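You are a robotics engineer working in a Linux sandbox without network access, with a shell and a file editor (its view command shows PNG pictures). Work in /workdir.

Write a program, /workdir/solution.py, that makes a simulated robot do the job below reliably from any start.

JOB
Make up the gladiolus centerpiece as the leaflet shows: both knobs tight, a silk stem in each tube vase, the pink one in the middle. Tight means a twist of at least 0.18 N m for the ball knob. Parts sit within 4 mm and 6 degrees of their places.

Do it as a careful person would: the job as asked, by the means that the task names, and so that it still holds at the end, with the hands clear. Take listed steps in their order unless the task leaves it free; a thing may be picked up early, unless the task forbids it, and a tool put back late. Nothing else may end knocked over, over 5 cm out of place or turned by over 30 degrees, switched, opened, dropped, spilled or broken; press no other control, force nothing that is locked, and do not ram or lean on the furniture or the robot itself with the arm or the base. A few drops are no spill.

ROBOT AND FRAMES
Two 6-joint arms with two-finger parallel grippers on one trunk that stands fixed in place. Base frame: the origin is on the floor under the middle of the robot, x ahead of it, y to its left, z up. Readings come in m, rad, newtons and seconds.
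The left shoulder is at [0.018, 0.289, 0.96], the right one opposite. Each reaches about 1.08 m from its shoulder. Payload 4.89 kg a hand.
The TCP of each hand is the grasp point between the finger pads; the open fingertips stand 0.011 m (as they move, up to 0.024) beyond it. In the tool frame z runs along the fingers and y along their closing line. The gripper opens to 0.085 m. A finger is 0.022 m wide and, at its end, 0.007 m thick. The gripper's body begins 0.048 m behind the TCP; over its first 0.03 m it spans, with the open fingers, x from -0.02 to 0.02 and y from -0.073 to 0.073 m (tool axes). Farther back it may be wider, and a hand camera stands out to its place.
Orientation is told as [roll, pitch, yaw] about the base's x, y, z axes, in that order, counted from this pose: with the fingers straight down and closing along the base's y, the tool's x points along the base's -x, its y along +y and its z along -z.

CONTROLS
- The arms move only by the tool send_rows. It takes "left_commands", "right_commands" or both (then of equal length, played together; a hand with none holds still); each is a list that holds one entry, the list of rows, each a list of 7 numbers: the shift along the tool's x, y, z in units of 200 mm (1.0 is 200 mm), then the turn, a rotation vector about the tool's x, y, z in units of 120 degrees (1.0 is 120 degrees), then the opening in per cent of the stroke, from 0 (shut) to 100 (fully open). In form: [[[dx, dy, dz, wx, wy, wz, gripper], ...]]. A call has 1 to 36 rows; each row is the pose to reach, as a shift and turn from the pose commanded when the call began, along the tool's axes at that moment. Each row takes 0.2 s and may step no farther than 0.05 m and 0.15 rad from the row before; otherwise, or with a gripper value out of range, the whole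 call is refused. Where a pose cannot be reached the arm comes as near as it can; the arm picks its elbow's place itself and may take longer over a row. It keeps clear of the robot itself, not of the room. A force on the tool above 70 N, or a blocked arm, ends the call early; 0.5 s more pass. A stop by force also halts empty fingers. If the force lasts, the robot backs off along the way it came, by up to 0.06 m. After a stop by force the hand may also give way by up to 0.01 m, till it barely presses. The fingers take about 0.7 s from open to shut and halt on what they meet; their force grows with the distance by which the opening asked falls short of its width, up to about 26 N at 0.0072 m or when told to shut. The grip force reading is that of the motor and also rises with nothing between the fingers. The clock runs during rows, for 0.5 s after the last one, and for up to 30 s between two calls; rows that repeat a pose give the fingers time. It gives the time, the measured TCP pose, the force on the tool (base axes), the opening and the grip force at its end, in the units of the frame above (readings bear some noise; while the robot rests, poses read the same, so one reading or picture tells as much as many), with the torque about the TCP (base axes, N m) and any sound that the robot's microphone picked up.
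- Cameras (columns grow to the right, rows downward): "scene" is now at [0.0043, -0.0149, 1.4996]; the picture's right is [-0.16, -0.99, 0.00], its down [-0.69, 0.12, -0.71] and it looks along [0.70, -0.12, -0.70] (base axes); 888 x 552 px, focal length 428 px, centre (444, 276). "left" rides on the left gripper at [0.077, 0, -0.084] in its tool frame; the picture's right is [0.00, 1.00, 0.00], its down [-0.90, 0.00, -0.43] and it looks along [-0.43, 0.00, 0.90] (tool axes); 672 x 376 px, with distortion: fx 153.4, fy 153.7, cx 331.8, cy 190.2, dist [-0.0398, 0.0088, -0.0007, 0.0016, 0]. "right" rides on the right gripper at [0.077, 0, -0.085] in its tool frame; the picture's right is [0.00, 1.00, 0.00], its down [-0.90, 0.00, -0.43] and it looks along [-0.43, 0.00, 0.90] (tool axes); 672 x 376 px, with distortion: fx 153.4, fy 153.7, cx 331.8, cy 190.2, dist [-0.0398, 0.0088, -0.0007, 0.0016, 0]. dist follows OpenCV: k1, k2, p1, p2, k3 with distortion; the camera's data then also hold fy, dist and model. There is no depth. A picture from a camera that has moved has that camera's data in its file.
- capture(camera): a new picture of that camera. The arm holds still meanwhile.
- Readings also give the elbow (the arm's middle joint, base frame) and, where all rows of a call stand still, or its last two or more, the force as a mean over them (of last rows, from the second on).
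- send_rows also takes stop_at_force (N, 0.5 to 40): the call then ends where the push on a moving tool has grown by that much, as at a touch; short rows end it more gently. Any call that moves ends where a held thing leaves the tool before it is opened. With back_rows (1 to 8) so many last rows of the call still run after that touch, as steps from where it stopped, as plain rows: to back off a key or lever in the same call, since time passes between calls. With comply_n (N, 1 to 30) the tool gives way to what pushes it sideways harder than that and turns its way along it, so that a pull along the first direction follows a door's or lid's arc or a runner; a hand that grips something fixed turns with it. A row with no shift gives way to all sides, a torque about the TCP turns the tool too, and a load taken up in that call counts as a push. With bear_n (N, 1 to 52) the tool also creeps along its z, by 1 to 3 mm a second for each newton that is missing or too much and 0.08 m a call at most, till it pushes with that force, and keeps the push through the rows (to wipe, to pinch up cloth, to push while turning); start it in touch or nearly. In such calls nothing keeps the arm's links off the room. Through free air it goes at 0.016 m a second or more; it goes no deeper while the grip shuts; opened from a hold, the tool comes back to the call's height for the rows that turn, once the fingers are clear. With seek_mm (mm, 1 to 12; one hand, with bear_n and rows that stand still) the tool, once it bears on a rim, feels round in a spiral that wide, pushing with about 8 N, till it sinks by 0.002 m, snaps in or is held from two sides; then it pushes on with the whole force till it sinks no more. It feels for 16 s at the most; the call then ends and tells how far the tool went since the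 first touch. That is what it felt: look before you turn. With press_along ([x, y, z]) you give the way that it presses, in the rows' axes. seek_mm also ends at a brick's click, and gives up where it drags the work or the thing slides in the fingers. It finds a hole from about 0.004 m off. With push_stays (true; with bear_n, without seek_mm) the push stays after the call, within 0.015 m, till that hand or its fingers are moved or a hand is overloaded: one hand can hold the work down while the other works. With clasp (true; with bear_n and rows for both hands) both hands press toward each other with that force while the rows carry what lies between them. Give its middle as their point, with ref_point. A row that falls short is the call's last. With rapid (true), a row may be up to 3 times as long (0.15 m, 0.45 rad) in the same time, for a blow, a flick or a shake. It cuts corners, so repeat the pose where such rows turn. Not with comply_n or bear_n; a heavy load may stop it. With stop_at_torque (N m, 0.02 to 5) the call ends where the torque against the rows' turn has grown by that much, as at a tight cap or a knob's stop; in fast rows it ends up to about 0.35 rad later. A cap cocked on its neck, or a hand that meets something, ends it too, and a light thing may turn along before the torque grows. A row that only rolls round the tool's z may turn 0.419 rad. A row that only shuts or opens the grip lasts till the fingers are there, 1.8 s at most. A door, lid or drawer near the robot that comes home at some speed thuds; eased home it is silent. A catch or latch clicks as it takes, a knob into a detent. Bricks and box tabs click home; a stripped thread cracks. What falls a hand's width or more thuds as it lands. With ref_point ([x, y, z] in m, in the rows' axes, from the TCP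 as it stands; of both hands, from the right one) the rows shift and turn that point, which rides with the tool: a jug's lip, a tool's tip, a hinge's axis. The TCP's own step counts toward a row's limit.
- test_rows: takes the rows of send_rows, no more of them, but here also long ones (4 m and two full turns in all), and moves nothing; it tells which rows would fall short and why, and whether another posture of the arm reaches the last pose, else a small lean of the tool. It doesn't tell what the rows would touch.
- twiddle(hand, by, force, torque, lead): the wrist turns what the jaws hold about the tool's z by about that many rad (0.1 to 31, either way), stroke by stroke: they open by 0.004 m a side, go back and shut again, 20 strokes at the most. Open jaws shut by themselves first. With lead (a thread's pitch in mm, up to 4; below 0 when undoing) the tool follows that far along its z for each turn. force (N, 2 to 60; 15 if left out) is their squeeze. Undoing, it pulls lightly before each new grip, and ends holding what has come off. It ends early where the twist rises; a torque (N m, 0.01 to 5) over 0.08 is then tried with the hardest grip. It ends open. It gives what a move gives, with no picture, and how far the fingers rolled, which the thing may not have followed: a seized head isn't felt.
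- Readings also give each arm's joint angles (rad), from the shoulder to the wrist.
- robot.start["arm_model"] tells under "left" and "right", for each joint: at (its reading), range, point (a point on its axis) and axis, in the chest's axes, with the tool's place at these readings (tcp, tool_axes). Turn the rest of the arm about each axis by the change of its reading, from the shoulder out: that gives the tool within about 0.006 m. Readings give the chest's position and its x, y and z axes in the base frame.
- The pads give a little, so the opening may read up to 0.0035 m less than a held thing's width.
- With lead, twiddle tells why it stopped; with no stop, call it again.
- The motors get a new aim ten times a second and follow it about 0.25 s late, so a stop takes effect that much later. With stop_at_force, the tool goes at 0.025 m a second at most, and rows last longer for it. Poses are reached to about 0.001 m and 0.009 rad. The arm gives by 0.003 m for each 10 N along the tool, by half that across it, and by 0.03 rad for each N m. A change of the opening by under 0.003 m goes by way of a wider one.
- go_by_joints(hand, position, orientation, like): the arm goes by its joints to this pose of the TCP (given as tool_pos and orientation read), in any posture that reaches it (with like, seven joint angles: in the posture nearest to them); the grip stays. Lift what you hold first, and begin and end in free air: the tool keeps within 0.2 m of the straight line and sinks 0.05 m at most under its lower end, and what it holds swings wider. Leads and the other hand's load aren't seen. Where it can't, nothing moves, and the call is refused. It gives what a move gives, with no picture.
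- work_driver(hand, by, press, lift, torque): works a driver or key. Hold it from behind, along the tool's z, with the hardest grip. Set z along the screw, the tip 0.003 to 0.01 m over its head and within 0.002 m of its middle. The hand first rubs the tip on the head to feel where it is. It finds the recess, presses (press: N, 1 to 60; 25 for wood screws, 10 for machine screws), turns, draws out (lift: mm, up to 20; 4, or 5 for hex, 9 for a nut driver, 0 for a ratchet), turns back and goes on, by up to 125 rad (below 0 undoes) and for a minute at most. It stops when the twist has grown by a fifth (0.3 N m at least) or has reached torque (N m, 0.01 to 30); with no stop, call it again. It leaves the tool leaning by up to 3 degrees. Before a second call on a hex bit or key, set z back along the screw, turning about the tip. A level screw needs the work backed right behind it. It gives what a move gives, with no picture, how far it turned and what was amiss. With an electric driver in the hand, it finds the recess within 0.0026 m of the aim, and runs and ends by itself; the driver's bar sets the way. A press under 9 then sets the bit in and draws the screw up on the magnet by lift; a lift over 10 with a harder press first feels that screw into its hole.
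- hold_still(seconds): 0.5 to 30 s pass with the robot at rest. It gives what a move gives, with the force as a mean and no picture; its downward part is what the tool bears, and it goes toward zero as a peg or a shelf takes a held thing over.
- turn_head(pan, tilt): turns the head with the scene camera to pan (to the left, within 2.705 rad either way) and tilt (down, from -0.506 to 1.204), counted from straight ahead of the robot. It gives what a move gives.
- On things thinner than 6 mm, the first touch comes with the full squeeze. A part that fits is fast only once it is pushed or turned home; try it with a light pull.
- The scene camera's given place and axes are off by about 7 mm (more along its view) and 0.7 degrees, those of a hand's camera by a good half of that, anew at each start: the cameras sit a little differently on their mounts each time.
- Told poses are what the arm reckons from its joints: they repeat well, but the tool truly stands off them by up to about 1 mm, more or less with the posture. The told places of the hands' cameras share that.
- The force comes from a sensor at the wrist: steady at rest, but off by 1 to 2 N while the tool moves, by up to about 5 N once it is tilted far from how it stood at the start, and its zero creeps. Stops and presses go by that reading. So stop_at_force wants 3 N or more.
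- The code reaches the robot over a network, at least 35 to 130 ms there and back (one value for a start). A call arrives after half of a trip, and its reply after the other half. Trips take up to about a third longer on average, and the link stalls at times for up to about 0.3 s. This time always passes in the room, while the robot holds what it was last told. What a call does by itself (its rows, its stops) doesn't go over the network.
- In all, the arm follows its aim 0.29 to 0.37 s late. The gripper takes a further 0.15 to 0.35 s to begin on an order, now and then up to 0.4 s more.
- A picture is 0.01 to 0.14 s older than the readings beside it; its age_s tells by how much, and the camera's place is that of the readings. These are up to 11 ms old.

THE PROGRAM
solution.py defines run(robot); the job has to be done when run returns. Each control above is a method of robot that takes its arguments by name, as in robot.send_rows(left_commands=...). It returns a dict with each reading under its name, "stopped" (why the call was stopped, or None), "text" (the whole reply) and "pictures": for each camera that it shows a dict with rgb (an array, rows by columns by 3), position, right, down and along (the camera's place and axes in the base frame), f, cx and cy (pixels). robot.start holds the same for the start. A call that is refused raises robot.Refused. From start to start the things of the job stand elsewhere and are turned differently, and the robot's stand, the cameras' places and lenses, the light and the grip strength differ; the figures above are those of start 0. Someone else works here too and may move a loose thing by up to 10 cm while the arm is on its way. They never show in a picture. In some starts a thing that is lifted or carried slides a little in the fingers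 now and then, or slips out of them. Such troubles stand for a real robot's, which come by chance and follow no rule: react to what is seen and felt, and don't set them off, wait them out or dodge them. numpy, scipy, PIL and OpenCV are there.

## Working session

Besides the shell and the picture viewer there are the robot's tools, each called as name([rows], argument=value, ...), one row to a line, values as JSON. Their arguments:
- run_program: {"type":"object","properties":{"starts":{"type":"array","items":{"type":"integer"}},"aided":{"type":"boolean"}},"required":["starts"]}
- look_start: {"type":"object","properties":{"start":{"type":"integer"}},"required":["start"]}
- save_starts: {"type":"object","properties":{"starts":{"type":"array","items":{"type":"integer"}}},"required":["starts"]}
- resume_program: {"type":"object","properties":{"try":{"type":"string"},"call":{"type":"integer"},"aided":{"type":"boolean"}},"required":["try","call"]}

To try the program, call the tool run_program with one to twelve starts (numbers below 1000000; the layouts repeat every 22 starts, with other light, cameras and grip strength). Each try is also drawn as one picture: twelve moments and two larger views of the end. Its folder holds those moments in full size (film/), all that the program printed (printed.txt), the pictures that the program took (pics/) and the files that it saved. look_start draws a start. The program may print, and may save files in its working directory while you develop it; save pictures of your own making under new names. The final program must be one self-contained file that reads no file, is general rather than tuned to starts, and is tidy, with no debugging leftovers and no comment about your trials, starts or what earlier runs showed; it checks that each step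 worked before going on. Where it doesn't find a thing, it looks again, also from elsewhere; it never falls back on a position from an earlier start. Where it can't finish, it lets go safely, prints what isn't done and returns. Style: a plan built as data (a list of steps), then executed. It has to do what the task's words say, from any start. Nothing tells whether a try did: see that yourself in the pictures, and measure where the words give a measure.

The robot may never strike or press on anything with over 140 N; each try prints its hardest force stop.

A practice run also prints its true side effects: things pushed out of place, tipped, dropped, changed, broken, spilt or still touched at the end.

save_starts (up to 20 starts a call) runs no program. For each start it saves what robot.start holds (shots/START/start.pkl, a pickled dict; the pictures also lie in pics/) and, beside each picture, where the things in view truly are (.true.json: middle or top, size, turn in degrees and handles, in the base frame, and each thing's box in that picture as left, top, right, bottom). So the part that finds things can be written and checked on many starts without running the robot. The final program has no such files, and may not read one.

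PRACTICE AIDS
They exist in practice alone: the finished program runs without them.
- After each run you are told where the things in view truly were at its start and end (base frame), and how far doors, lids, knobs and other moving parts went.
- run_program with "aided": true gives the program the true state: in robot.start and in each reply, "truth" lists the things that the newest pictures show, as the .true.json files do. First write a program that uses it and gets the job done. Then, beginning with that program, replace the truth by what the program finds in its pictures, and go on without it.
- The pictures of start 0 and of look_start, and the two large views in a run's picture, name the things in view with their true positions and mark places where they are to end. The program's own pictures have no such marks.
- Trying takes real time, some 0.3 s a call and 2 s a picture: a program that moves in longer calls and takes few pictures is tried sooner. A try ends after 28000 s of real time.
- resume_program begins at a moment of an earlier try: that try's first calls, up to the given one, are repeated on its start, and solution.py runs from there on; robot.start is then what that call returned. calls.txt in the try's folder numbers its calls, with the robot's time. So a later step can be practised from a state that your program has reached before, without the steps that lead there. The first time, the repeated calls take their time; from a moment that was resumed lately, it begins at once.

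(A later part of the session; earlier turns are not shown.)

```bash
cd /workdir && cat dev.py t13.py t11.py; ls runs | tail -30; nproc; free -g
```

```text
import glob,pickle,json
for f in sorted(glob.glob('/workdir/src/[a-y]_*.py')): exec(compile(open(f).read(),f,'exec'))
def toolpose(pic):
    v=View(pic,np.zeros(6)); return v
def draw(view,fits=(),k=3,crop=None):
    im=cv2.resize(np.clip(view.rgb*(0.6+0.4*view.free[...,None]),0,255).astype(np.uint8)[:,:,::-1],None,fx=k,fy=k,interpolation=cv2.INTER_CUBIC)
    for f in fits:
        for m in f.matches:
            if m.view is view:
                e=m.misses(f.frame)
                for p,q,d in zip(m.pixels,view.project(apply(f.frame,m.points)),e):
                    cv2.circle(im,tuple(np.round((q+.5)*k-.5).astype(int)),1,(255,0,0),-1)
                    cv2.circle(im,tuple(np.round((p+.5)*k-.5).astype(int)),1,(0,255,0) if abs(d)<.8 else (0,0,255),-1)
    if crop is not None: im=im[crop[1]*k:crop[3]*k,crop[0]*k:crop[2]*k]
    return im
def loadpic(path,mount=None,width=None,side='right'):
    d=json.load(open(path.replace('.png','.json'))); d['rgb']=cv2.imread(path)[:,:,::-1].copy()
    v=View(d,np.zeros(6) if mount is None else mount)
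    if width is not None:
        cam=pose((0.077,0,-0.085),np.array([[0,1,0],[-.9026,0,-.4305],[-.4305,0,.9026]]).T)
        v.tool=v.told@inverse(cam)
        for hull in hand_hulls(width): v.hide(apply(v.tool,hull),4)
    return v
MOUNT1=np.array([0.00007,0.00136,0.0006,-0.00375,-0.0037,0.0051])
def survey(s):
    d=pickle.load(open(glob.glob(f'/workdir/runs/02[45]_start{s}/survey.pkl')[0],'rb'))
    V=[]; T=[]
    for e in d['D']:
        v=View(e['pic'],np.zeros(6)); V.append(v)
        if e['cam']!='scene':
            cam=pose((0.077,0,-0.085),np.array([[0,1,0],[-.9026,0,-.4305],[-.4305,0,.9026]]).T)
            v.tool=v.told@inverse(cam)
            for hull in hand_hulls(e['width']): v.hide(apply(v.tool,hull),4)
        for t in (e['truth']['things'] if isinstance(e['truth'],dict) else e['truth']):
            if 'size' in t and not any(o['name']==t['name'] and o['centre']==t['centre'] for o in T): T.append(t)
    return V,T,d['start']
def picpath(run,n):
    fs=sorted(glob.glob(glob.glob(f'/workdir/runs/{run}*')[0]+'/pics/*.png'))[3:]
    return fs[n-1]
def sheet(run,ns,out='/workdir/v/sheet.png',k=1,cols=2):
    ims=[]
    for n in ns:
        im=cv2.imread(picpath(run,n)); im=cv2.resize(im,(int(672*k),int(376*k)),interpolation=cv2.INTER_CUBIC)
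        cv2.putText(im,'p%d'%n,(5,20),0,.6,(0,255,255),2); ims.append(im)
    while len(ims)%cols: ims.append(0*ims[0])
    cv2.imwrite(out,np.vstack([np.hstack(ims[i:i+cols]) for i in range(0,len(ims),cols)]))
ALLK={k.name:k for k in list(globals().values()) if isinstance(k,Kind)}
class States:
    def __init__(s,run):
        s.run=run; s.dir=glob.glob(f'/workdir/runs/{run}*')[0]; d=pickle.load(open(s.dir+'/states.pkl','rb')); s.S=d['S']; s.bare=d['bare']
        s.files=sorted(glob.glob(s.dir+'/pics/*.png'))[3:]
        s.mounts=dict(zip(('right','left','scene'),[m.copy() for m in s.S[-1]['mounts']]))
    def view(s,n):
        e=s.S[n-1]; pic=dict(e['pic']); pic['rgb']=cv2.imread(s.files[n-1])[:,:,::-1].copy(); v=View(pic,s.mounts[e['cam']]); v.cam=e['cam']; v.n=n
        if e['cam']!='scene':
            r=e['read']; side=e['cam']
            v.tool=pose(r[side+'_tool_pos'],Rotation.from_euler('xyz',r[side+'_orientation']).as_matrix()@TOOL_DOWN); v.width=r[side+'_grip_width']
            if e.get('camera'): v.tool=pose(v.tool[:3,3],v.told[:3,:3]@e['camera'][side][:3,:3].T); v.told=v.tool@e['camera'][side]
            for hull in hand_hulls(v.width): v.hide(apply(v.tool,hull),4)
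        return v
    def bench(s,n):
        B=Bench(); B.bare=None if s.bare is None else s.bare.astype(float)
        for name,f,c,pink,r in s.S[n-1]['things']:
            t=Thing(ALLK[name],f,ALLK[name].rests[r],None,pink); t.where=c; B.things.append(t)
        return B
exec(open('t11.py').read().split("if __name__")[0])
KINDS={k.name:k for k in NAME}
class FakeArm(Arm):
    def __init__(s,side):
        s.side=side; s.inward=1 if side=='right' else -1; s.root=np.array([.06,-.42*s.inward,.96]); s.opening=.05; s.load=None
        s.aim=pose((.45,-.63*s.inward,1.15),tool_axes())
    frame=property(lambda s:s.aim); width=property(lambda s:.025)
def desc(c):
    g=c.grip; return '%s c%.1f p%.2f%s'%(c.arm.side[0],c.cost,np.arctan2(g[0,2],-g[2,2]),' x%.3f r%.2f'%(g[0,3],g[2,1]) if c.thing.kind is RAIL else '')
def dry(s,verbose=False):
    bare,th,st=pickle.load(open(f'v/bench{s}.pkl','rb')); B=Bench(); B.bare=bare
    B.things=[Thing(KINDS[n],f,KINDS[n].rests[0]) for n,f in th]
    arms=FakeArm('right'),FakeArm('left'); P=Planner(arms,B); out=[]
    def go(arm,goal):
        w=P.route(arm,goal); fr=trace([arm.aim]+w,.02,.1); sl,gap,h=margins(arm,fr,arm.balls,B.solids())
        if gap.min()<.01: out.append('(gap %.3f)'%gap.min())
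        arm.aim=goal
    def bring(t,place):
        for k in range(3):
            c=P.carry(t,place); a=c.arm
            if not np.isfinite(c.cost): raise Failed('no way '+t.kind.name)
            out.append(desc(c)+('' if c.place is place else ' via(%.2f,%.2f)'%tuple(c.place.frame[:2,3])))
            G=t.frame@c.spin@c.grip; a.opening=HANDLING[t.kind].opening
            go(a,within_reach(a,backed(G,.1))); a.aim=G; t.put(t.frame@c.spin,a); a.load=t; a.aim=shifted(G,.04*Z)
            _,spin=P.aim_at(a,c.place); end=c.place.frame@spin@inverse(t.local)
            if c.place is place:
                v=loadpic(picpath('027',56),None,HANDLING[t.kind].width); old=t.local; t.put(v.tool@old); t.cover(v,2); t.local,t.carrier=old,a
                hv=shifted(end,c.place.rise*Z); lo=P.lookout(a,v,hv,base); go(a,lo); out.append('look%s t%.1f'%(np.round((lo-hv)[:3,3],2),norm(turn_vector(inverse(lo)@hv))))
            go(a,shifted(end,c.place.rise*Z)); t.put(c.place.frame); a.load=None; a.aim=backed(end,.06)
            if c.place is place: return
    base=B.loose(BASE)[0]; rail=B.loose(RAIL)[0]
    try:
        bring(rail,Place(base.frame@pose(COLLAR_TOP*Z),.05)); B.things.remove(rail); base.kind=STAND
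        c=P.slide(base)
        if c: out.append('slide '+desc(c)+str(np.round([*(c.place.frame-base.frame)[:2,3],wrap(yaw_of(c.place.frame)-yaw_of(base.frame))],2))); base.put(c.place.frame)
        far=1 if base.frame[:3,0]@(base.frame[:3,3]-arms[0].root)>0 else -1
        out.append('K')
        for t,x in zip(B.loose(KNOB),POSTS): bring(t,Place(base.frame@pose((x,0,RAIL_TOP)),.04,1)); t.put(t.frame,base)
        out.append('T')
        for t,x in zip(B.loose(TUBE),HOLES[::-far]): bring(t,Place(base.frame@pose((x,0,.012)),.135)); t.put(t.frame,base)
        out.append('S')
        for t,x,u in zip(B.loose(STEM),HOLES[::-far],[u for u in B.things if u.kind is TUBE]): bring(t,Place(base.frame@pose((x,0,.037)),.14,None,u)); t.put(t.frame,base)
    except Failed as e: out.append('FAILED '+str(e))
    return out
if __name__=='__main__':
    for s in map(int,sys.argv[1:]):
        t0=time.time(); o=dry(s); print(s,' | '.join(o),round(time.time()-t0))
exec(open('dev.py').read())
import sys,time
NAME={BASE:'vase stand base',RAIL:'top rail',HOLDER:'tube holder',KNOB:'ball knob',TUBE:'tube vase',STEM:'silk gladiolus',LEAFLET:'leaflet'}
def mid(kind,f): return apply(f,(0,0,.179)) if kind is STEM else f[:3,3]
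def err(T,kind,f): return min([norm(mid(kind,f)[:2]-t['centre'][:2]) for t in T if t['name']==NAME[kind]]+[.999])
def calibrated(s):
    V,T,st=survey(s); V[2].mount=V[1].mount; B=Bench()
    for kind in (BASE,RAIL,HOLDER):
        t=[t for t in T if t['name']==NAME[kind]][0]
        B.things.append(Thing(kind,flat(*t['centre'][:2],np.radians(t['yaw']+(90 if kind is HOLDER else 0))),kind.rests[0]))
    S=Search(V[:1],*WORK_AREA)
    tot=sum(S.scores(t.kind,shifted(t.frame,(-20*CELL,-20*CELL,0)),(41,41)) for t in B.things)
    d=CELL*(np.array(np.unravel_index(tot.argmax(),tot.shape))-20)
    V[0].mount[:3]=-V[0].told[:2,:3].T@d
    fits=[B.fit(t,V,freedom={0:.001,1:.001,5:.02}) for t in B.things]
    adjust(fits,(5,4,3,2,1.5),[(V[0].mount,HEAD_MOUNT),(V[1].mount,HAND_MOUNT),(V[3].mount,HAND_MOUNT)])
    for t,f in zip(B.things,fits): t.put(f.frame)
    return V,T,st,B,fits
if __name__=='__main__':
  tiles=[]
  for s in map(int,sys.argv[1:]):
    t0=time.time(); V,T,st,B,fits=calibrated(s); out=[]
    for kind,n,S in ((LEAFLET,3,Search(V[:1],*BACK_OF_BENCH)),(TUBE,3,S:=Search(V,*WORK_AREA)),(STEM,3,S),(KNOB,2,S)):
        out.append(kind.name[:4])
        for k in range(n+1):
            t=Thing(kind,pose(),kind.rests[0]); l,t.local,t.rest=B.best_place(t,S)
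            if t.local is None: out.append('none'); continue
            e=err(T,kind,t.local); out.append('%.2f%s'%(l,'*' if e<.007 else ' '))
            if k<n and l>kind.enough: B.things.append(t)
    B.map_bare_top(V[0]); tiles.append(np.clip(B.bare[::-1,::-1]*4000,0,255))
    pickle.dump((B.bare,[(t.kind.name,t.local) for t in B.things],st),open(f'v/bench{s}.pkl','wb'))
    print(s,'%.2f'%min(f.agreement for f in fits),' '.join(out),round(time.time()-t0,1))
  tiles+=[tiles[0]*0]*(-len(tiles)%4)
  cv2.imwrite('v/a.png',np.vstack([np.hstack(tiles[i:i+4]) for i in range(0,len(tiles),4)]))
024_start6
024_start7
024_start8
024_start9
025_start11
025_start12
025_start13
025_start14
025_start15
025_start16
025_start17
025_start18
025_start19
025_start20
025_start21
026_start1
027_start0
028_start1
028_start2
028_start3
028_start4
029_start2
030_start10
030_start11
030_start12
030_start5
030_start6
030_start7
030_start8
030_start9
2
               total        used        free      shared  buff/cache   available
Mem:               3           0           3           0           0           3
Swap:              0           0           0
```

```bash
cd /workdir && cut -c1-170 runs/030_start10/log.txt | grep -v '   best' | sed -n 1,200p
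```

```text
   0.0 STEP find the parts call 0 cpu 0
   joint [('base', 0.9), ('rail', 0.9), ('tube holder', 0.81)]
   joint [('base', 0.97), ('rail', 0.96), ('tube holder', 0.87)]
   mounts [-0.1  0.5 -5.3  3.5  2.5 -3.6] [ 4.3 -0.7 -7.8 -1.7  0.2 -4.8] [-4.7 -6.1 19.7  2.7 10.6  0.9]
  56.4 STEP set the rail on the posts call 21 cpu 13
  56.4  take rail left c0.9 p0.15 x-0.002 r0.00 (0.8668 0.1160 0.7398 y6.7) -> (0.7891 -0.1302 0.8477 y175.6)
  75.7   confirm p10 rail True a0.92 n208 d0.4 (0.8665 0.1160 0.7398 y6.6)
  80.9   confirm p11 rail True a0.93 n196 d0.4 (0.8664 0.1163 0.7400 y6.6)
  85.8   gripped w0.0461 43.5 [ 0.3 -0.1  0.9] call 29
  88.1   in hand p12 a0.67/0.67 n107 [-0.1  0.2  0.5] [ 0. -1. -0.]
  93.0   in hand p13 a0.56/0.57 n108 [-0.1  0.2  0.4] [ 0.  0. -0.]
  93.0   confirm p13 base True a0.90 n212 d0.8 (0.7894 -0.1305 0.7397 y175.4)
  97.5   in hand p14 a0.60/0.60 n108 [-0.1  0.2  0.4] [ 0. -1.  0.]
  97.5   confirm p14 base True a0.00 n0 d0.0 (0.7894 -0.1305 0.7397 y175.4)
 101.8   lower to 0.104: True 0.1088 [0.1 0.1 0.2]
 105.2   confirm p15 stand True a0.65 n222 d0.5 (0.7894 -0.1307 0.7399 y175.4)
 105.2 STEP screw a knob onto the far post call 40 cpu 14
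 105.2  take stand right c0.0 p0.00 x0.000 r0.00 (0.7894 -0.1307 0.7399 y175.4) -> (0.7694 -0.1307 0.7399 y157.0)
 118.8   confirm p16 stand True a0.74 n226 d0.6 (0.7899 -0.1304 0.7399 y175.4)
 125.3   confirm p17 stand True a0.63 n204 d0.3 (0.7898 -0.1302 0.7400 y175.4)
 130.4   gripped w0.0461 43.3 [-0.3 -0.3  0. ] call 50
 136.7   confirm p18 stand True a0.69 n212 d1.7 (0.7699 -0.1302 0.7399 y157.1)
 136.7  take knob right c1.5 p0.00 x0.000 r0.00 (0.6916 0.0378 0.7400 y0.0) -> (0.8786 -0.1760 0.8599 y157.1)
 141.3   confirm p19 knob True a0.73 n29 d0.9 (0.6913 0.0369 0.7400 y0.0)
 148.0   confirm p20 knob True a0.68 n27 d0.7 (0.6911 0.0376 0.7400 y0.0)
 152.5   gripped w0.0252 44.3 [ 0.1 -0.4  0.3] call 63
 154.8   in hand p21 a0.64/0.64 n7 [0.3 0.1 0.3] [-0.  0. -0.]
 160.8   in hand p22 a0.64/0.64 n7 [0.3 0.1 0.3] [-0.  0. -0.]
 160.8   confirm p22 stand True a0.76 n166 d0.4 (0.7697 -0.1304 0.7399 y157.0)
 164.2   in hand p23 a0.64/0.64 n7 [0.3 0.1 0.3] [-0.  0. -0.]
 164.2   confirm p23 stand True a0.73 n138 d0.3 (0.7698 -0.1303 0.7399 y157.1)
 172.6   lower to 0.122: True 0.1267 [ 0.5 -0.6  0.1]
 236.9   twiddle 17.802 None [0.8777, -0.177, 0.8953]
 300.7   twiddle 15.708 None [0.878, -0.1763, 0.8939]
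 336.4   twiddle 3.997 the twist at the wrist rose to the torque asked for [0.8781, -0.1768, 0.8942]
 339.8   in place p24 knob True a0.59 n28 [ 0.  -0.2 -0.3]
 339.8 STEP tighten the far knob call 81 cpu 15
 339.8  take knob right c2.9 p0.00 x0.000 r0.00 (0.8785 -0.1761 0.8599 y-22.9) -> (0.8785 -0.1761 0.8599 y-22.9)
 343.9   confirm p25 stand True a0.78 n182 d1.6 (0.7698 -0.1312 0.7399 y157.5)
 349.3   confirm p26 stand True a0.77 n143 d0.2 (0.7698 -0.1313 0.7399 y157.4)
 358.2   gripped w0.0252 43.7 [1.  0.4 0. ] call 93
0.09/9 0.08/9 0.11/9 0.15/9 0.17/10 0.18/10 0.21/9 0.28/9 0.30/10  377.2 STEP screw a knob onto the near post call 106 cpu 16
 377.2  take knob left c1.5 p0.00 x0.000 r0.00 (0.6508 0.1922 0.7400 y0.0) -> (0.6608 -0.0860 0.8599 y157.4)
 388.6   confirm p27 knob True a0.62 n28 d1.3 (0.6495 0.1923 0.7400 y0.0)
 391.4   confirm p28 knob True a0.58 n27 d0.2 (0.6496 0.1925 0.7400 y0.0)
 396.0   gripped w0.0248 43.4 [-0.1 -0.4  0. ] call 113
 398.2   in hand p29 a0.60/0.60 n6 [0.6 0.1 0.5] [-0.  0.  0.]
 404.4   in hand p30 a0.60/0.60 n6 [0.7 0.  0.7] [-0.  0.  0.]
 404.4   confirm p30 stand True a0.73 n112 d0.7 (0.7697 -0.1319 0.7400 y157.4)
 408.3   in hand p31 a0.60/0.60 n6 [0.6 0.1 0.6] [-0.  0.  0.]
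 408.3   confirm p31 stand False a0.34 n47 d0.0 (0.7697 -0.1319 0.7400 y157.4)
 429.4   in hand p33 a0.50/0.60 n6 [0.7 0.  0.7] [-0.  0.  0.]
 429.4   confirm p33 stand True a0.71 n109 d0.8 (0.7699 -0.1318 0.7401 y157.4)
 433.1   in hand p34 a0.60/0.60 n6 [0.5 0.1 0.4] [-0.  0.  0.]
 433.1   confirm p34 stand False a0.44 n47 d0.0 (0.7699 -0.1318 0.7401 y157.4)
 454.3   in hand p36 a0.60/0.60 n6 [0.7 0.1 0.6] [-0.  0.  0.]
 454.3   confirm p36 stand True a0.72 n114 d0.9 (0.7699 -0.1315 0.7400 y157.5)
 458.2   in hand p37 a0.60/0.60 n6 [0.5 0.1 0.4] [-0.  0.  0.]
 458.2   confirm p37 stand True a0.77 n45 d0.2 (0.7698 -0.1314 0.7401 y157.5)
 465.2   lower to 0.122: True 0.1264 [-0.5  0.7  0.4]
 531.2   twiddle 18.5 None [0.6599, -0.0855, 0.8948]
 593.8   twiddle 15.708 None [0.6595, -0.0841, 0.8925]
 627.8   twiddle 3.176 the twist at the wrist rose to the torque asked for [0.6597, -0.0845, 0.8924]
 631.4   in place p38 knob True a0.56 n28 [-1.   1.9 -1. ]
 631.4 STEP tighten the near knob call 148 cpu 18
 631.4  take knob left c2.5 p0.00 x0.000 r0.00 (0.6608 -0.0863 0.8601 y-22.5) -> (0.6608 -0.0863 0.8601 y-22.5)
 634.2   confirm p39 stand True a0.78 n197 d3.3 (0.7680 -0.1309 0.7400 y156.9)
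 638.4   confirm p40 stand True a0.74 n103 d0.1 (0.7681 -0.1309 0.7401 y156.9)
 647.5   gripped w0.0248 44.7 [0.3 0.3 0.3] call 159
0.07/10 0.09/10 0.08/10 0.14/9 0.15/9 0.14/9 0.17/11 0.24/10 0.28/10  666.0 STEP stand a tube vase in the far hole call 172 cpu 18
 666.0  take tube vase right c1.4 p0.20 x-0.001 r0.00 (0.8012 0.0331 0.7400 y0.0) -> (0.8325 -0.1584 0.7521 y156.9)
 678.5   confirm p41 tube vase True a0.95 n96 d0.5 (0.8008 0.0334 0.7400 y0.0)
 681.1   confirm p42 tube vase True a0.96 n96 d0.6 (0.8013 0.0338 0.7400 y0.0)
 685.9   gripped w0.0248 43.8 [ 0.6  0.  -0.5] call 179
 688.1   in hand p43 a0.88/0.88 n65 [ 0.6  0.1 -0.2] [-1. -3. -0.]
 694.7   in hand p44 a0.81/0.80 n65 [-0.3  0.1  2.8] [-1. 10. -0.]
 694.7   confirm p44 stand True a0.81 n215 d0.4 (0.7683 -0.1306 0.7400 y156.9)
 699.0   in hand p45 a0.67/0.69 n65 [-7.7  0.3  0.2] [ 2. 43. -0.]
 699.0   confirm p45 stand True a0.76 n141 d0.1 (0.7683 -0.1306 0.7400 y156.9)
 705.9   lower to 0.096: True 0.1194 [-0.5 -0.8  0.3]
 714.1   in hand p46 a0.66/0.63 n66 [-1.4  0.5  2.4] [ 2. 14. -0.]
 715.5   lower to 0.096: True 0.1221 [ 0.4 -0.9  0.5]
 724.1   in hand p47 a0.63/0.65 n64 [-9.7  0.4  1.4] [ 2. 55. -0.]
 725.4   lower to 0.096: True 0.1208 [-0.4 -0.9  0.5]
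 733.1   in hand p48 a0.64/0.63 n64 [-9.6  0.5  0.8] [ 3. 54. -0.]
 734.4   lower to 0.096: True 0.1201 [0.  0.2 0.4]
 742.8   in hand p49 a0.71/0.66 n66 [-10.6   0.8   4.1] [ 4. 69. -0.]
 744.3   lower to 0.096: True 0.1234 [-0.4 -0.7  0.6]
 752.2   in hand p50 a0.67/0.68 n64 [-8.4  0.9  0.6] [ 5. 48. -0.]
stand a tube vase in the far hole: the tube vase does not go through the rail
 754.2   in hand p51 a0.78/0.76 n65 [-5.9  0.4  0.2] [ 2. 35. -0.]
 758.9   in hand p52 a0.86/0.86 n65 [-3.8  0.3  2.1] [ 0. 29. -0.]
 758.9   confirm p52 stand True a0.83 n213 d0.5 (0.7680 -0.1302 0.7400 y156.9)
 763.5   in hand p53 a0.71/0.74 n66 [-3.   0.4  0.1] [ 2. 14. -0.]
 763.5   confirm p53 stand True a0.80 n142 d0.2 (0.7682 -0.1303 0.7400 y156.9)
 770.2   lower to 0.096: False 0.0964 [ 0.1 -0.3 -0.3]
 770.2   in hand p54 a0.71/0.76 n35 [-0.8  0.5  0. ] [ 2.  3. -0.]
 770.2   confirm p54 stand True a0.78 n125 d0.4 (0.7686 -0.1305 0.7400 y156.9)
 781.1   lower to 0.008: True 0.0119 [-0.3 -0.2  0.2]
 784.7   in place p55 tube vase True a0.73 n37 [-1.1  0.1 -1.2]
 784.7 STEP stand a tube vase in the middle hole call 228 cpu 19
 784.7  take tube vase left c1.6 p0.40 x-0.002 r0.00 (0.7329 0.2231 0.7400 y0.0) -> (0.7686 -0.1305 0.7520 y156.9)
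 795.5   confirm p56 tube vase True a0.66 n96 d1.8 (0.7347 0.2235 0.7400 y0.0)
 798.4   confirm p57 tube vase True a0.67 n96 d0.1 (0.7345 0.2235 0.7400 y0.0)
 802.9   gripped w0.0245 43.9 [ 0.6 -0.4 -0.6] call 235
 805.2   in hand p58 a0.79/0.79 n66 [ 0.  -0.2 -0.4] [-3.  3. -0.]
 812.5   in hand p59 a0.81/0.77 n67 [ 0.5 -0.3 -1.2] [-3. -4. -0.]
 812.5   confirm p59 stand True a0.72 n133 d0.5 (0.7685 -0.1309 0.7399 y156.9)
 816.4   in hand p60 a0.78/0.77 n67 [ 0.2 -0.  -0.7] [-2.  0. -0.]
 816.4   confirm p60 stand True a0.61 n108 d0.2 (0.7685 -0.1308 0.7399 y156.9)
 824.5   lower to 0.096: False 0.0962 [ 1.9 -1.  -0.9]
 824.5   in hand p61 a0.79/0.75 n37 [ 0.6  0.3 -1.5] [ 0. -3. -0.]
 824.5   confirm p61 stand True a0.58 n103 d0.4 (0.7682 -0.1308 0.7399 y156.9)
 831.3   lower to 0.008: False 0.0108 [ 1.  -0.1  3.9]
 835.3   in place p62 tube vase True a0.60 n37 [-0.3 -0.  -1. ]
 835.3 STEP stand a tube vase in the near hole call 252 cpu 20
 835.3  take tube vase left c1.4 p0.00 x0.000 r0.00 (0.7410 0.3372 0.7400 y0.0) -> (0.7038 -0.1034 0.7519 y156.9)
 840.3   confirm p63 tube vase True a0.75 n96 d1.0 (0.7413 0.3363 0.7400 y0.0)
 847.2   confirm p64 tube vase True a0.95 n96 d0.9 (0.7405 0.3366 0.7400 y0.0)
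 851.9   gripped w0.0248 43.7 [-0.1  0.4  0.2] call 261
 854.2   in hand p65 a0.93/0.93 n60 [ 1.1  0.3 -0.8] [ 1. -2.  0.]
 861.4   in hand p66 a0.94/0.94 n60 [ 1.2  0.3 -0.9] [ 1. -2.  0.]
 861.4   confirm p66 stand True a0.80 n117 d1.4 (0.7672 -0.1307 0.7399 y156.8)
 865.5   in hand p67 a0.92/0.92 n60 [ 1.1  0.  -1.8] [-0. -7.  0.]
 865.5   confirm p67 stand False a0.54 n52 d0.0 (0.7672 -0.1307 0.7399 y156.8)
 886.9   in hand p69 a0.94/0.94 n60 [ 1.2  0.1 -0.8] [-0. -3.  0.]
 886.9   confirm p69 stand True a0.78 n105 d0.8 (0.7674 -0.1307 0.7400 y156.7)
 891.0   in hand p70 a0.93/0.92 n60 [ 1.3 -0.  -2. ] [-1. -8.  0.]
 891.0   confirm p70 stand False a0.53 n51 d0.0 (0.7674 -0.1307 0.7400 y156.7)
 912.5   in hand p72 a0.94/0.94 n60 [ 1.1  0.  -0.9] [-0. -2.  0.]
 912.5   confirm p72 stand True a0.79 n105 d1.0 (0.7675 -0.1306 0.7400 y156.8)
 916.6   in hand p73 a0.93/0.91 n60 [ 1.1 -0.1 -2. ] [-1. -7.  0.]
 916.6   confirm p73 stand False a0.50 n52 d0.0 (0.7675 -0.1306 0.7400 y156.8)
 938.0   in hand p75 a0.93/0.93 n60 [ 1.1 -0.  -0.9] [-1. -2.  0.]
 938.0   confirm p75 stand True a0.79 n103 d1.0 (0.7675 -0.1307 0.7400 y156.8)
 942.3   in hand p76 a0.91/0.92 n60 [ 1.  -0.2 -1.9] [-2. -8.  0.]
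 942.3   confirm p76 stand False a0.51 n53 d0.0 (0.7675 -0.1307 0.7400 y156.8)
stand a tube vase in the near hole: the stand does not stay in place
 953.6   in hand p78 a0.28/0.28 n60 [ 1.  -0.2 -1.9] [-2. -8.  0.]
 963.9   in hand p79 a0.94/0.94 n60 [ 1.  -0.  -0.9] [-1. -1.  0.]
 963.9   confirm p79 stand True a0.79 n106 d0.9 (0.7675 -0.1305 0.7400 y156.8)
 968.1   in hand p80 a0.91/0.91 n60 [ 1.  -0.2 -2. ] [-2. -7.  0.]
 968.1   confirm p80 stand False a0.48 n52 d0.0 (0.7675 -0.1305 0.7400 y156.8)
 989.5   in hand p82 a0.93/0.93 n60 [ 1.  -0.1 -0.9] [-1. -1.  0.]
 989.5   confirm p82 stand True a0.81 n101 d0.9 (0.7675 -0.1307 0.7400 y156.8)
 993.9   in hand p83 a0.92/0.92 n60 [ 0.8 -0.2 -1.7] [-2. -6.  0.]
 993.9   confirm p83 stand False a0.53 n51 d0.0 (0.7675 -0.1307 0.7400 y156.8)
1015.4   in hand p85 a0.94/0.94 n60 [ 0.9 -0.1 -0.8] [-1. -1. -0.]
1015.4   confirm p85 stand True a0.81 n101 d0.8 (0.7674 -0.1306 0.7400 y156.8)
1019.5   in hand p86 a0.90/0.91 n60 [ 1.  -0.2 -1.8] [-2. -7.  0.]
1019.5   confirm p86 stand False a0.51 n52 d0.0 (0.7674 -0.1306 0.7400 y156.8)
1041.0   in hand p88 a0.94/0.93 n60 [ 0.8 -0.1 -0.8] [-1.  0. -0.]
1041.0   confirm p88 stand True a0.81 n106 d1.2 (0.7676 -0.1305 0.7400 y156.8)
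1045.1   in hand p89 a0.91/0.92 n60 [ 0.9 -0.2 -1.8] [-2. -7.  0.]
1045.1   confirm p89 stand False a0.47 n52 d0.0 (0.7676 -0.1305 0.7400 y156.8)
stand a tube vase in the near hole: the stand does not stay in place
1064.7   in hand p91 a0.94/0.94 n60 [ 0.8 -0.2 -0.8] [-2.  0. -0.]
1070.0   lower to -0.006: True -0.0006 [-0.1  0.4  0.2]
1131.3  take tube vase right c1.2 p0.00 x0.000 r0.00 (0.6886 0.1011 0.7400 y0.0) -> (0.7032 -0.1029 0.7519 y157.0)
1145.2   confirm p101 tube vase True a0.94 n96 d0.4 (0.6882 0.1011 0.7400 y0.0)
1151.9   confirm p102 tube vase True a0.96 n96 d0.6 (0.6887 0.1015 0.7400 y0.0)
1156.2   gripped w0.0248 44.3 [ 0.  -0.1 -0.6] call 372
1158.5   in hand p103 a0.88/0.88 n60 [ 0.9  0.1 -1.6] [ 0. -8.  0.]
1165.5   in hand p104 a0.74/0.77 n61 [ 1.2  0.  -3. ] [  0. -22.   0.]
1165.5   confirm p104 stand True a0.85 n134 d0.3 (0.7674 -0.1305 0.7398 y157.0)
1170.0   in hand p105 a0.93/0.93 n60 [ 0.8  0.  -1.6] [ 0. -8.  0.]
1170.0   confirm p105 stand False a0.50 n49 d0.0 (0.7674 -0.1305 0.7398 y157.0)
1186.2   in hand p107 a0.77/0.77 n61 [ 0.7  0.1 -1.3] [ 1. -8.  0.]
1186.2   confirm p107 stand True a0.87 n129 d0.8 (0.7673 -0.1308 0.7400 y156.9)
1190.9   in hand p108 a0.92/0.92 n60 [ 0.7 -0.1 -1.7] [-0. -7.  0.]
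1190.9   confirm p108 stand False a0.48 n50 d0.0 (0.7673 -0.1308 0.7400 y156.9)
1207.1   in hand p110 a0.80/0.79 n61 [ 0.5 -0.1 -1.3] [-0. -7.  0.]
1207.1   confirm p110 stand True a0.87 n130 d0.7 (0.7673 -0.1305 0.7400 y156.9)
1211.6   in hand p111 a0.92/0.92 n60 [ 0.7 -0.2 -1.8] [-1. -6.  0.]
1211.6   confirm p111 stand False a0.54 n49 d0.0 (0.7673 -0.1305 0.7400 y156.9)
1227.8   in hand p113 a0.82/0.79 n61 [ 0.2 -0.1 -0.2] [ 0.  0. -0.]
1227.8   confirm p113 stand True a0.83 n127 d0.8 (0.7676 -0.1305 0.7400 y156.9)
1232.3   in hand p114 a0.94/0.92 n60 [ 0.6 -0.2 -1.7] [-1. -7.  0.]
1232.3   confirm p114 stand False a0.48 n53 d0.0 (0.7676 -0.1305 0.7400 y156.9)
stand a tube vase in the near hole: the stand does not stay in place
1251.5   in hand p116 a0.93/0.93 n60 [ 0.4 -0.2 -0.6] [-2. -0. -0.]
1259.4   lower to -0.006: True -0.0006 [ 0.  -0.5  0.2]
1315.7  take tube vase right c1.2 p0.00 x0.000 r0.00 (0.6599 0.0689 0.7400 y0.0) -> (0.7033 -0.1026 0.7519 y156.8)
1328.5   confirm p126 tube vase True a0.95 n96 d0.3 (0.6597 0.0687 0.7400 y0.0)
1335.2   confirm p127 tube vase True a0.96 n96 d0.5 (0.6598 0.0692 0.7400 y0.0)
1339.5   gripped w0.0248 43.9 [-0.1 -0.7  0.6] call 441
1341.8   in hand p128 a0.94/0.94 n60 [ 0.8 -0.1 -0.3] [-2. -4. -0.]
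1348.8   in hand p129 a0.71/0.78 n61 [ 1.5  0.  -3.3] [ -0. -27.  -0.]
1348.8   confirm p129 stand True a0.86 n133 d0.3 (0.7675 -0.1304 0.7399 y156.9)
1353.3   in hand p130 a0.89/0.91 n60 [ 1.   0.  -1.5] [-0. -9. -0.]
1353.3   confirm p130 stand False a0.51 n48 d0.0 (0.7675 -0.1304 0.7399 y156.9)
1369.5   in hand p132 a0.72/0.76 n62 [ 0.5  0.1 -0.8] [-0. -7. -0.]
1369.5   confirm p132 stand True a0.84 n127 d0.9 (0.7677 -0.1306 0.7400 y156.9)
1374.2   in hand p133 a0.87/0.87 n60 [ 0.9  0.1 -1.5] [-0. -9. -0.]
1374.2   confirm p133 stand False a0.48 n55 d0.0 (0.7677 -0.1306 0.7400 y156.9)
1390.5   in hand p135 a0.78/0.69 n60 [ 0.5  0.3 -0.7] [ 1. -8. -0.]
1390.5   confirm p135 stand True a0.82 n129 d0.6 (0.7673 -0.1307 0.7400 y156.9)
1395.2   in hand p136 a0.92/0.89 n60 [ 0.9  0.2 -1.6] [ 1. -9. -0.]
1395.2   confirm p136 stand False a0.48 n53 d0.0 (0.7673 -0.1307 0.7400 y156.9)
1411.5   in hand p138 a0.76/0.71 n60 [ 0.6  0.2 -0.9] [  0. -10.  -0.]
```

```bash
cd /workdir && cut -c1-170 runs/030_start12/log.txt | sed -n 1,140p
```

```text
   0.0 STEP find the parts call 0 cpu 0
   best base 0.19 (0.7548 -0.1228 0.7400 y76.3) 
   best rail 0.19 (0.9528 -0.1843 0.7400 y76.9) 
   best tube holder 0.12 (0.8192 -0.5149 0.7400 y-1.7) 
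   joint [('base', 0.88), ('rail', 0.85)]
   joint [('base', 0.96), ('rail', 0.88)]
   best leaflet 0.54 (1.0559 -0.1591 0.7400 y-1.4) 
   best leaflet 0.20 (0.9431 -0.1426 0.7400 y2.9) 
   mounts [ 1.1 -3.3 10.6 -8.8 -2.1 -0.4] [ 5.   3.   9.9 -3.   3.6 -3.3] [ 3.1 -3.3  5.3  1.   9.6 11.8]
   best base 0.78 (0.7624 -0.1172 0.7399 y75.4) 
   best rail 0.76 (0.9522 -0.1852 0.7400 y75.6) 
   best tube holder 0.69 (0.8593 0.0946 0.7400 y-0.1) 
   best tube vase 0.71 (0.8819 0.0130 0.7400 y0.0) 
   best tube vase 0.61 (0.7342 0.1198 0.7400 y0.0) 
   best tube vase 0.54 (0.7268 0.2024 0.7400 y0.0) 
   best stem 0.77 (0.6636 -0.5078 0.7770 y-4.6) red 0.10
   best stem 0.77 (0.6695 -0.4328 0.7770 y-4.4) red 0.10
   best stem 0.77 (0.6579 -0.5828 0.7770 y-4.5) red 0.53
   best knob 0.53 (0.7266 0.0681 0.7400 y0.0) 
   best knob 0.51 (0.6301 0.0644 0.7400 y0.0) 
  56.4 STEP set the rail on the posts call 21 cpu 13
  56.4  take rail right c0.8 p0.30 x-0.004 r0.00 (0.9522 -0.1852 0.7400 y75.6) -> (0.7624 -0.1172 0.8479 y75.4)
  75.3   confirm p10 rail True a0.92 n208 d0.7 (0.9526 -0.1849 0.7399 y75.5)
  82.3   confirm p11 rail False a0.55 n197 d0.0 (0.9526 -0.1849 0.7399 y75.5)
   best rail 0.77 (0.9645 -0.1111 0.7401 y76.2) 
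  82.3  take rail right c1.4 p0.45 x-0.006 r0.00 (0.9645 -0.1111 0.7401 y76.2) -> (0.7624 -0.1172 0.8479 y75.4)
  85.7   confirm p12 rail True a0.90 n208 d0.4 (0.9644 -0.1110 0.7400 y76.3)
  92.7   confirm p13 rail True a0.87 n196 d0.2 (0.9645 -0.1111 0.7401 y76.3)
  98.0   gripped w0.0459 37.3 [ 0.  -0.9  0.6] call 37
 100.3   in hand p14 a0.79/0.79 n154 [0.1 0.3 0.4] [ 1.  1. -2.]
 104.4   in hand p15 a0.80/0.80 n154 [0.3 0.3 0.3] [ 1.  1. -2.]
 104.4   confirm p15 base True a0.94 n148 d0.5 (0.7621 -0.1170 0.7400 y75.3)
 109.4   in hand p16 a0.80/0.80 n154 [0.2 0.4 0.4] [ 2.  0. -2.]
 109.4   confirm p16 base True a0.00 n0 d0.0 (0.7621 -0.1170 0.7400 y75.3)
 117.8   lower to 0.104: True 0.1084 [0.2 0.4 0.9]
 121.3   confirm p17 stand True a0.89 n170 d1.2 (0.7618 -0.1179 0.7402 y75.1)
 121.3 STEP screw a knob onto the far post call 51 cpu 14
 121.3  take knob right c1.4 p0.00 x0.000 r0.00 (0.6301 0.0644 0.7400 y0.0) -> (0.7921 -0.0038 0.8602 y-104.9)
 126.5   confirm p18 knob True a0.84 n28 d0.6 (0.6303 0.0638 0.7400 y0.0)
 130.8   confirm p19 knob True a0.75 n28 d0.3 (0.6305 0.0638 0.7400 y0.0)
 135.6   gripped w0.0252 37.8 [0.4 0.1 0.4] call 58
 138.0   in hand p20 a0.64/0.64 n7 [0.4 0.1 0.4] [-0.  0.  0.]
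 141.4   SOUND heard: thud
 141.4   !! call 61 stopped in row 13 (right hand): the held thing left the tool; the commanded pose is now the measured one [0.4489, 0.6319, 1.1479] [0.6685, 0.0333, 0.9
screw a knob onto the far post: the knob has slipped out of the right hand
   best stand 0.61 (0.7621 -0.1173 0.7399 y75.2) 
   best tube holder 0.63 (0.8595 0.0945 0.7400 y-0.0) 
   best tube vase 0.67 (0.8821 0.0128 0.7400 y0.0) 
   best tube vase 0.64 (0.7342 0.1197 0.7400 y0.0) 
   best tube vase 0.57 (0.7268 0.2027 0.7400 y0.0) 
   best stem 0.78 (0.6638 -0.5087 0.7770 y-4.1) red 0.10
   best stem 0.76 (0.6581 -0.5834 0.7770 y-4.4) red 0.50
   best stem 0.75 (0.6691 -0.4337 0.7770 y-4.0) red 0.11
   best knob 0.49 (0.7274 0.0684 0.7400 y0.0) 
   best knob 0.20 (0.6885 0.0493 0.7400 y0.0) 
 193.7  take knob right c4.9 p0.30 x-0.003 r0.00 (0.7274 0.0684 0.7400 y0.0) -> (0.6450 -0.0050 0.7400 y0.0)
 210.2   confirm p30 knob True a0.77 n27 d0.9 (0.7271 0.0676 0.7400 y0.0)
 216.9   confirm p31 knob True a0.74 n27 d0.9 (0.7275 0.0684 0.7400 y0.0)
 221.8   gripped w0.0244 37.9 [ 0.3 -0.6  0.5] call 90
 227.0   !! call 92 stopped in row 11 (right hand): the held thing left the tool; the commanded pose is now the measured one [0.4498, 0.6297, 1.1503] [0.6442, -0.0034, 0.
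screw a knob onto the far post: the knob has slipped out of the right hand
   best stand 0.51 (0.7622 -0.1172 0.7399 y75.3) 
   best tube holder 0.63 (0.8593 0.0949 0.7400 y-179.9) 
   best tube vase 0.69 (0.8814 0.0125 0.7400 y0.0) 
   best tube vase 0.56 (0.7266 0.2021 0.7400 y0.0) 
   best tube vase 0.51 (0.7344 0.1198 0.7400 y0.0) 
   best stem 0.86 (0.6697 -0.4334 0.7770 y-4.3) red 0.10
   best stem 0.79 (0.6639 -0.5089 0.7770 y-3.9) red 0.10
   best stem 0.76 (0.6582 -0.5824 0.7770 y-4.6) red 0.56
   best knob 0.26 (0.6887 0.0477 0.7400 y0.0) 
screw a knob onto the far post: no such knob is in sight
   best stand 0.43 (0.7620 -0.1173 0.7401 y75.3) 
   best tube holder 0.67 (0.8596 0.0945 0.7401 y0.0) 
   best tube vase 0.71 (0.8820 0.0128 0.7400 y0.0) 
   best tube vase 0.59 (0.7344 0.1199 0.7400 y0.0) 
   best tube vase 0.54 (0.7270 0.2025 0.7400 y0.0) 
   best stem 0.78 (0.6582 -0.5828 0.7770 y-4.6) red 0.51
   best stem 0.78 (0.6640 -0.5078 0.7770 y-4.5) red 0.10
   best stem 0.77 (0.6697 -0.4329 0.7770 y-4.5) red 0.11
   best knob 0.14 (0.6879 0.0498 0.7400 y0.0) 
screw a knob onto the far post: no such knob is in sight
   best stand 0.64 (0.7621 -0.1172 0.7399 y75.2) 
   best tube holder 0.63 (0.8592 0.0948 0.7399 y0.1) 
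   best tube vase 0.66 (0.8815 0.0124 0.7400 y0.0) 
   best tube vase 0.63 (0.7339 0.1194 0.7400 y0.0) 
   best tube vase 0.60 (0.7263 0.2022 0.7400 y0.0) 
   best stem 0.80 (0.6692 -0.4333 0.7770 y-4.2) red 0.11
   best stem 0.75 (0.6634 -0.5088 0.7770 y-4.0) red 0.10
   best stem 0.74 (0.6578 -0.5831 0.7770 y-4.3) red 0.52
   best knob 0.24 (0.6352 0.1127 0.7400 y0.0) 
screw a knob onto the far post: no such knob is in sight
Not done: screw a knob onto the far post; tighten the far knob; screw a knob onto the near post; tighten the near knob; stand a tube vase in the far hole; stand a tube va
```

```bash
cd /workdir && cut -c1-200 runs/030_start7/log.txt | grep -v 'best \(stem\|tube h\|leaf\)' | sed -n 8,100p; ls runs/030_start7 runs/030_start12; tail -5 runs/030_start10/log.txt | cut -c1-200
```

```text
   best rail 0.84 (0.8624 -0.0219 0.7398 y21.9) 
   best tube vase 0.73 (0.9916 0.2335 0.7400 y0.0) 
   best tube vase 0.68 (0.8713 0.1138 0.7400 y0.0) 
   best tube vase 0.62 (0.7278 0.2476 0.7400 y0.0) 
   best knob 0.55 (0.7468 0.1076 0.7400 y0.0) 
   best knob 0.47 (0.6624 0.1120 0.7400 y0.0) 
  56.0 STEP set the rail on the posts call 21 cpu 13
  56.0  take rail right c0.2 p0.15 x-0.002 r0.00 (0.8624 -0.0219 0.7398 y21.9) -> (0.8175 -0.1887 0.8478 y13.6)
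  75.4   confirm p10 rail True a0.94 n208 d0.4 (0.8624 -0.0218 0.7397 y21.7)
  82.0   confirm p11 rail True a0.94 n198 d0.4 (0.8623 -0.0215 0.7398 y21.8)
  87.5   gripped w0.0459 43.3 [0.7 1.2 0.1] call 30
  89.7   in hand p12 a0.68/0.68 n111 [0.3 0.5 0.3] [0. 3. 1.]
  93.4   in hand p13 a0.54/0.56 n111 [0.4 0.5 0.3] [0. 3. 0.]
  93.4   confirm p13 base True a0.90 n217 d0.5 (0.8172 -0.1886 0.7398 y13.5)
  97.7   in hand p14 a0.66/0.66 n111 [0.2 0.5 0.4] [1. 3. 1.]
  97.7   confirm p14 base True a0.00 n0 d0.0 (0.8172 -0.1886 0.7398 y13.5)
 105.8   lower to 0.104: True 0.1084 [0.1 1.6 0.6]
 109.0   confirm p15 stand True a0.74 n220 d0.9 (0.8172 -0.1883 0.7400 y13.3)
 109.0 STEP screw a knob onto the far post call 44 cpu 14
 109.0  take stand right c0.0 p0.00 x0.000 r0.00 (0.8172 -0.1883 0.7400 y13.3) -> (0.7772 -0.2083 0.7400 y4.1)
 112.4   confirm p16 stand True a0.76 n224 d0.2 (0.8171 -0.1882 0.7399 y13.3)
 115.2   confirm p17 stand True a0.68 n206 d0.2 (0.8171 -0.1881 0.7400 y13.3)
 120.3   gripped w0.0459 43.9 [-0.2  0.2  0.3] call 50
 126.7   confirm p18 stand True a0.67 n214 d0.7 (0.7775 -0.2075 0.7400 y4.3)
 126.7  take knob right c1.7 p0.00 x0.000 r0.00 (0.6624 0.1120 0.7400 y0.0) -> (0.8952 -0.1987 0.8600 y-175.7)
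 131.6   confirm p19 knob True a0.76 n29 d1.3 (0.6612 0.1116 0.7400 y0.0)
 138.2   confirm p20 knob True a0.74 n27 d0.6 (0.6618 0.1117 0.7400 y0.0)
 142.9   gripped w0.0252 44.1 [-0.4  0.5  0.7] call 63
 145.2   in hand p21 a0.60/0.60 n6 [0.3 0.1 0.2] [-0.  0.  0.]
 147.9   SOUND heard: thud
 147.9   !! call 66 stopped in row 11 (right hand): the held thing left the tool; the commanded pose is now the measured one [0.4507, 0.631, 1.1498] [0.6618, 0.1111, 0.9611]
screw a knob onto the far post: the knob has slipped out of the right hand
   best stand 0.39 (0.7773 -0.2081 0.7401 y4.3) 
screw a knob onto the far post: the base is not in sight
   best stand 0.41 (0.7774 -0.2081 0.7403 y4.3) 
   best tube vase 0.70 (0.9913 0.2337 0.7400 y0.0) 
   best tube vase 0.69 (0.8714 0.1138 0.7400 y0.0) 
   best tube vase 0.60 (0.7281 0.2474 0.7400 y0.0) 
   best knob 0.51 (0.7464 0.1077 0.7400 y0.0) 
   best knob 0.24 (0.7336 0.2032 0.7400 y0.0) 
 251.5  take knob right c1.7 p0.00 x0.000 r0.00 (0.7464 0.1077 0.7400 y0.0) -> (0.8950 -0.1992 0.8603 y-175.7)
 267.6   confirm p40 knob True a0.73 n29 d0.7 (0.7465 0.1070 0.7400 y0.0)
 274.4   confirm p41 knob True a0.74 n27 d0.4 (0.7464 0.1074 0.7400 y0.0)
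 278.9   gripped w0.0252 44.2 [-0.5  0.2  0.9] call 115
 281.1   in hand p42 a0.45/0.45 n7 [-0.1  0.  -0.1] [-0. -0. -0.]
 287.9   in hand p43 a0.55/0.55 n7 [0.4 0.1 0.3] [-0.  0. -0.]
 287.9   confirm p43 stand True a0.90 n165 d0.4 (0.7776 -0.2079 0.7402 y-175.8)
 291.3   in hand p44 a0.55/0.55 n7 [0.2 0.1 0.1] [-0.  0. -0.]
 291.3   confirm p44 stand True a0.71 n134 d0.4 (0.7775 -0.2078 0.7402 y-175.6)
 299.5   lower to 0.122: True 0.1259 [-0.4  0.1  0.9]
 365.1   twiddle 18.326 None [0.8935, -0.1986, 0.8956]
 429.2   twiddle 15.708 None [0.8939, -0.198, 0.8937]
 464.9   twiddle 3.56 the twist at the wrist rose to the torque asked for [0.8941, -0.1979, 0.8934]
 468.6   in place p45 knob True a0.75 n28 [-0.9  1.2 -0.9]
 468.6 STEP tighten the far knob call 133 cpu 27
 468.6  take knob right c3.3 p0.00 x0.000 r0.00 (0.8952 -0.1988 0.8602 y4.4) -> (0.8952 -0.1988 0.8602 y4.4)
 471.4   confirm p46 stand True a0.79 n169 d2.0 (0.7761 -0.2067 0.7401 y-175.7)
 478.1   confirm p47 stand True a0.68 n141 d0.1 (0.7760 -0.2066 0.7402 y-175.7)
 486.8   gripped w0.0252 43.8 [0.4 0.1 1.2] call 146
0.09/9 0.07/10 0.13/9 0.15/10 0.13/9 0.11/9 0.10/9 0.09/9 0.09/9 0.13/10 0.19/10 0.19/10 0.24/8 0.25/9  512.0 STEP screw a knob onto the near post call 164 cpu 27
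screw a knob onto the near post: no such knob is in sight
   best stand 0.34 (0.7755 -0.2068 0.7402 y4.5) 
screw a knob onto the near post: the base is not in sight
   best stand 0.49 (0.7755 -0.2068 0.7401 y4.4) 
   best tube vase 0.75 (0.9915 0.2336 0.7400 y0.0) 
   best tube vase 0.72 (0.8713 0.1139 0.7400 y0.0) 
   best tube vase 0.64 (0.7282 0.2480 0.7400 y0.0) 
   best knob 0.32 (0.7308 0.2058 0.7400 y0.0) 
 614.1  take knob right c6.2 p0.60 x-0.006 r0.00 (0.7308 0.2058 0.7400 y0.0) -> (0.7050 0.0400 0.7400 y0.0)
 628.7   confirm p66 knob False a0.40 n27 d0.0 (0.7308 0.2058 0.7400 y0.0)
   best knob 0.38 (0.7255 0.1958 0.7400 y0.0) 
 628.7  take knob right c4.6 p0.30 x-0.003 r0.00 (0.7255 0.1958 0.7400 y0.0) -> (0.6900 0.0850 0.7400 y0.0)
 632.7   confirm p67 knob True a0.57 n26 d5.3 (0.7277 0.2006 0.7400 y0.0)
 635.4   confirm p68 knob False a0.35 n27 d0.0 (0.7277 0.2006 0.7400 y0.0)
   best knob 0.26 (0.7288 0.2040 0.7400 y0.0) 
   best knob 0.57 (0.7161 0.2018 0.7400 y0.0) 
 644.0  take knob right c4.2 p0.60 x-0.006 r0.00 (0.7161 0.2018 0.7400 y0.0) -> (0.7050 0.0400 0.7400 y0.0)
 651.6   confirm p70 knob True a0.50 n28 d11.5 (0.7180 0.1905 0.7400 y0.0)
 651.6  take knob right c5.5 p0.00 x0.000 r0.00 (0.7180 0.1905 0.7400 y0.0) -> (0.6578 -0.2160 0.8601 y-175.6)
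 656.0   confirm p71 knob False a0.38 n29 d0.0 (0.7180 0.1905 0.7400 y0.0)
   best knob 0.51 (0.7298 0.2046 0.7400 y0.0) 
 656.0  take knob right c5.9 p0.60 x-0.006 r0.00 (0.7298 0.2046 0.7400 y0.0) -> (0.7050 0.0400 0.7400 y0.0)
 661.7   confirm p72 knob True a0.53 n27 d8.1 (0.7275 0.1968 0.7400 y0.0)
 661.7  take knob right c4.8 p0.30 x-0.003 r0.00 (0.7275 0.1968 0.7400 y0.0) -> (0.6900 0.0850 0.7400 y0.0)
 665.7   confirm p73 knob True a0.76 n26 d3.9 (0.7258 0.2003 0.7400 y0.0)
 672.3   confirm p74 knob False a0.35 n27 d0.0 (0.7258 0.2003 0.7400 y0.0)
   best knob 0.36 (0.7265 0.1998 0.7400 y0.0) 
 677.0   gripped w0.0263 43.1 [0.8 2.4 1.5] call 228
 683.0   in hand p75 a0.44/0.44 n7 [-0.2  0.  -0.4] [-0. -0. -0.]
 690.7   lower to -0.006: True -0.0005 [0.3 1.9 1.5]
screw a knob onto the near post: the knob could not be picked up
   best stand 0.44 (0.7757 -0.2068 0.7401 y4.5) 
   best tube vase 0.73 (0.9914 0.2337 0.7400 y0.0) 
runs/030_start12:
calls.txt
film
film.png
log.txt
pics
printed.txt
solution.py
states.pkl

runs/030_start7:
calls.txt
film
film.png
log.txt
pics
printed.txt
solution.py
states.pkl
1624.4   in place p166 tube vase True a0.65 n14 [ 0.  -0.1 -0. ]
1624.4   in place p166 stem True a0.00 n0 [0. 0. 0.]
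1624.4   in place p166 stem True a0.00 n0 [0. 0. 0.]
1624.4   in place p166 stem True a0.00 n0 [0. 0. 0.]
The centerpiece is made up.
```

```bash
cd /workdir && grep -n -B14 -A14 'does not find the stud' runs/030_start5/log.txt | cut -c1-170; grep -c . runs/030_start12/calls.txt; sed -n 86,94p runs/030_start12/calls.txt | cut -c1-300; cat runs/030_start12/printed.txt | tail -5 | cut -c1-400
```

```text
62- 405.1   gripped w0.0251 34.6 [-0.2 -0.1  0.5] call 112
63- 407.4   in hand p29 a0.64/0.64 n7 [-0.1  0.2  0.1] [-0. -0. -0.]
64- 413.2   in hand p30 a0.64/0.64 n7 [-0.1  0.1 -0. ] [-0. -0. -0.]
65- 413.2   confirm p30 stand True a0.76 n115 d0.8 (0.7716 -0.1185 0.7394 y157.0)
66- 417.1   in hand p31 a0.64/0.64 n7 [-0.1  0.2  0.1] [-0. -0. -0.]
67- 417.1   confirm p31 stand True a0.57 n59 d4.3 (0.7677 -0.1168 0.7394 y157.0)
68- 425.8   lower to 0.122: True 0.1288 [-0.7 -0.1  1. ]
69- 429.8   lower to 0.122: True 0.1289 [-1.1  0.   1.4]
70- 433.8   lower to 0.122: True 0.1286 [-0.6 -0.2  1. ]
71- 437.7   lower to 0.122: True 0.1286 [-0.1 -0.2  0.7]
72- 441.7   lower to 0.122: True 0.1287 [-0.3  0.   1.6]
73- 445.7   lower to 0.122: True 0.1286 [-0.6 -0.3  1.2]
74- 449.8   lower to 0.122: True 0.1286 [-0.7 -0.2  0.8]
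75- 453.8   lower to 0.122: True 0.1287 [-0.1 -0.3  1.4]
76:screw a knob onto the near post: the knob does not find the stud
77- 456.9   in hand p32 a0.64/0.64 n7 [0.1 0.1 0.1] [-0.  0. -0.]
78- 460.9   in hand p33 a0.64/0.64 n7 [-0.   0.1  0.1] [-0. -0. -0.]
79- 460.9   confirm p33 stand True a0.75 n112 d4.6 (0.7718 -0.1184 0.7394 y156.9)
80- 464.6   in hand p34 a0.64/0.64 n7 [0.  0.1 0.1] [-0.  0. -0.]
81- 464.6   confirm p34 stand True a0.84 n58 d0.3 (0.7719 -0.1184 0.7395 y157.0)
82- 473.1   lower to 0.122: True 0.1268 [-1.   0.1  0.6]
83- 477.1   lower to 0.122: True 0.1284 [-0.1 -0.6  0.6]
84- 481.2   lower to 0.122: True 0.1267 [-1.3  0.1  0.7]
85- 549.6   twiddle 18.5 None [0.664, -0.0706, 0.8952]
86- 615.0   twiddle 15.708 None [0.6638, -0.0688, 0.8938]
87- 650.8   twiddle 3.491 the twist at the wrist rose to the torque asked for [0.6637, -0.0687, 0.8934]
88- 654.1   in place p35 knob True a0.78 n28 [-0.4  3.5 -0.5]
89- 654.1 STEP tighten the near knob call 170 cpu 18
90- 654.1  take knob left c2.5 p0.00 x0.000 r0.00 (0.6633 -0.0723 0.8595 y-23.0) -> (0.6633 -0.0723 0.8595 y-23.0)
152
86 215.6 s send_rows
87 216.9 s send_rows
88 217.1 s capture
89 220.1 s send_rows
90 221.8 s send_rows
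91 224.2 s send_rows
92 227.0 s send_rows
93 232.6 s send_rows
94 232.8 s capture
screw a knob onto the far post: the knob has slipped out of the right hand
screw a knob onto the far post: no such knob is in sight
screw a knob onto the far post: no such knob is in sight
screw a knob onto the far post: no such knob is in sight
Not done: screw a knob onto the far post; tighten the far knob; screw a knob onto the near post; tighten the near knob; stand a tube vase in the far hole; stand a tube vase in the middle hole; stand a tube vase in the near hole; put a white stem in the far vase; put the pink stem in the middle vase; put a white stem in the near vase; clear the hands and look the centerpiece over
```

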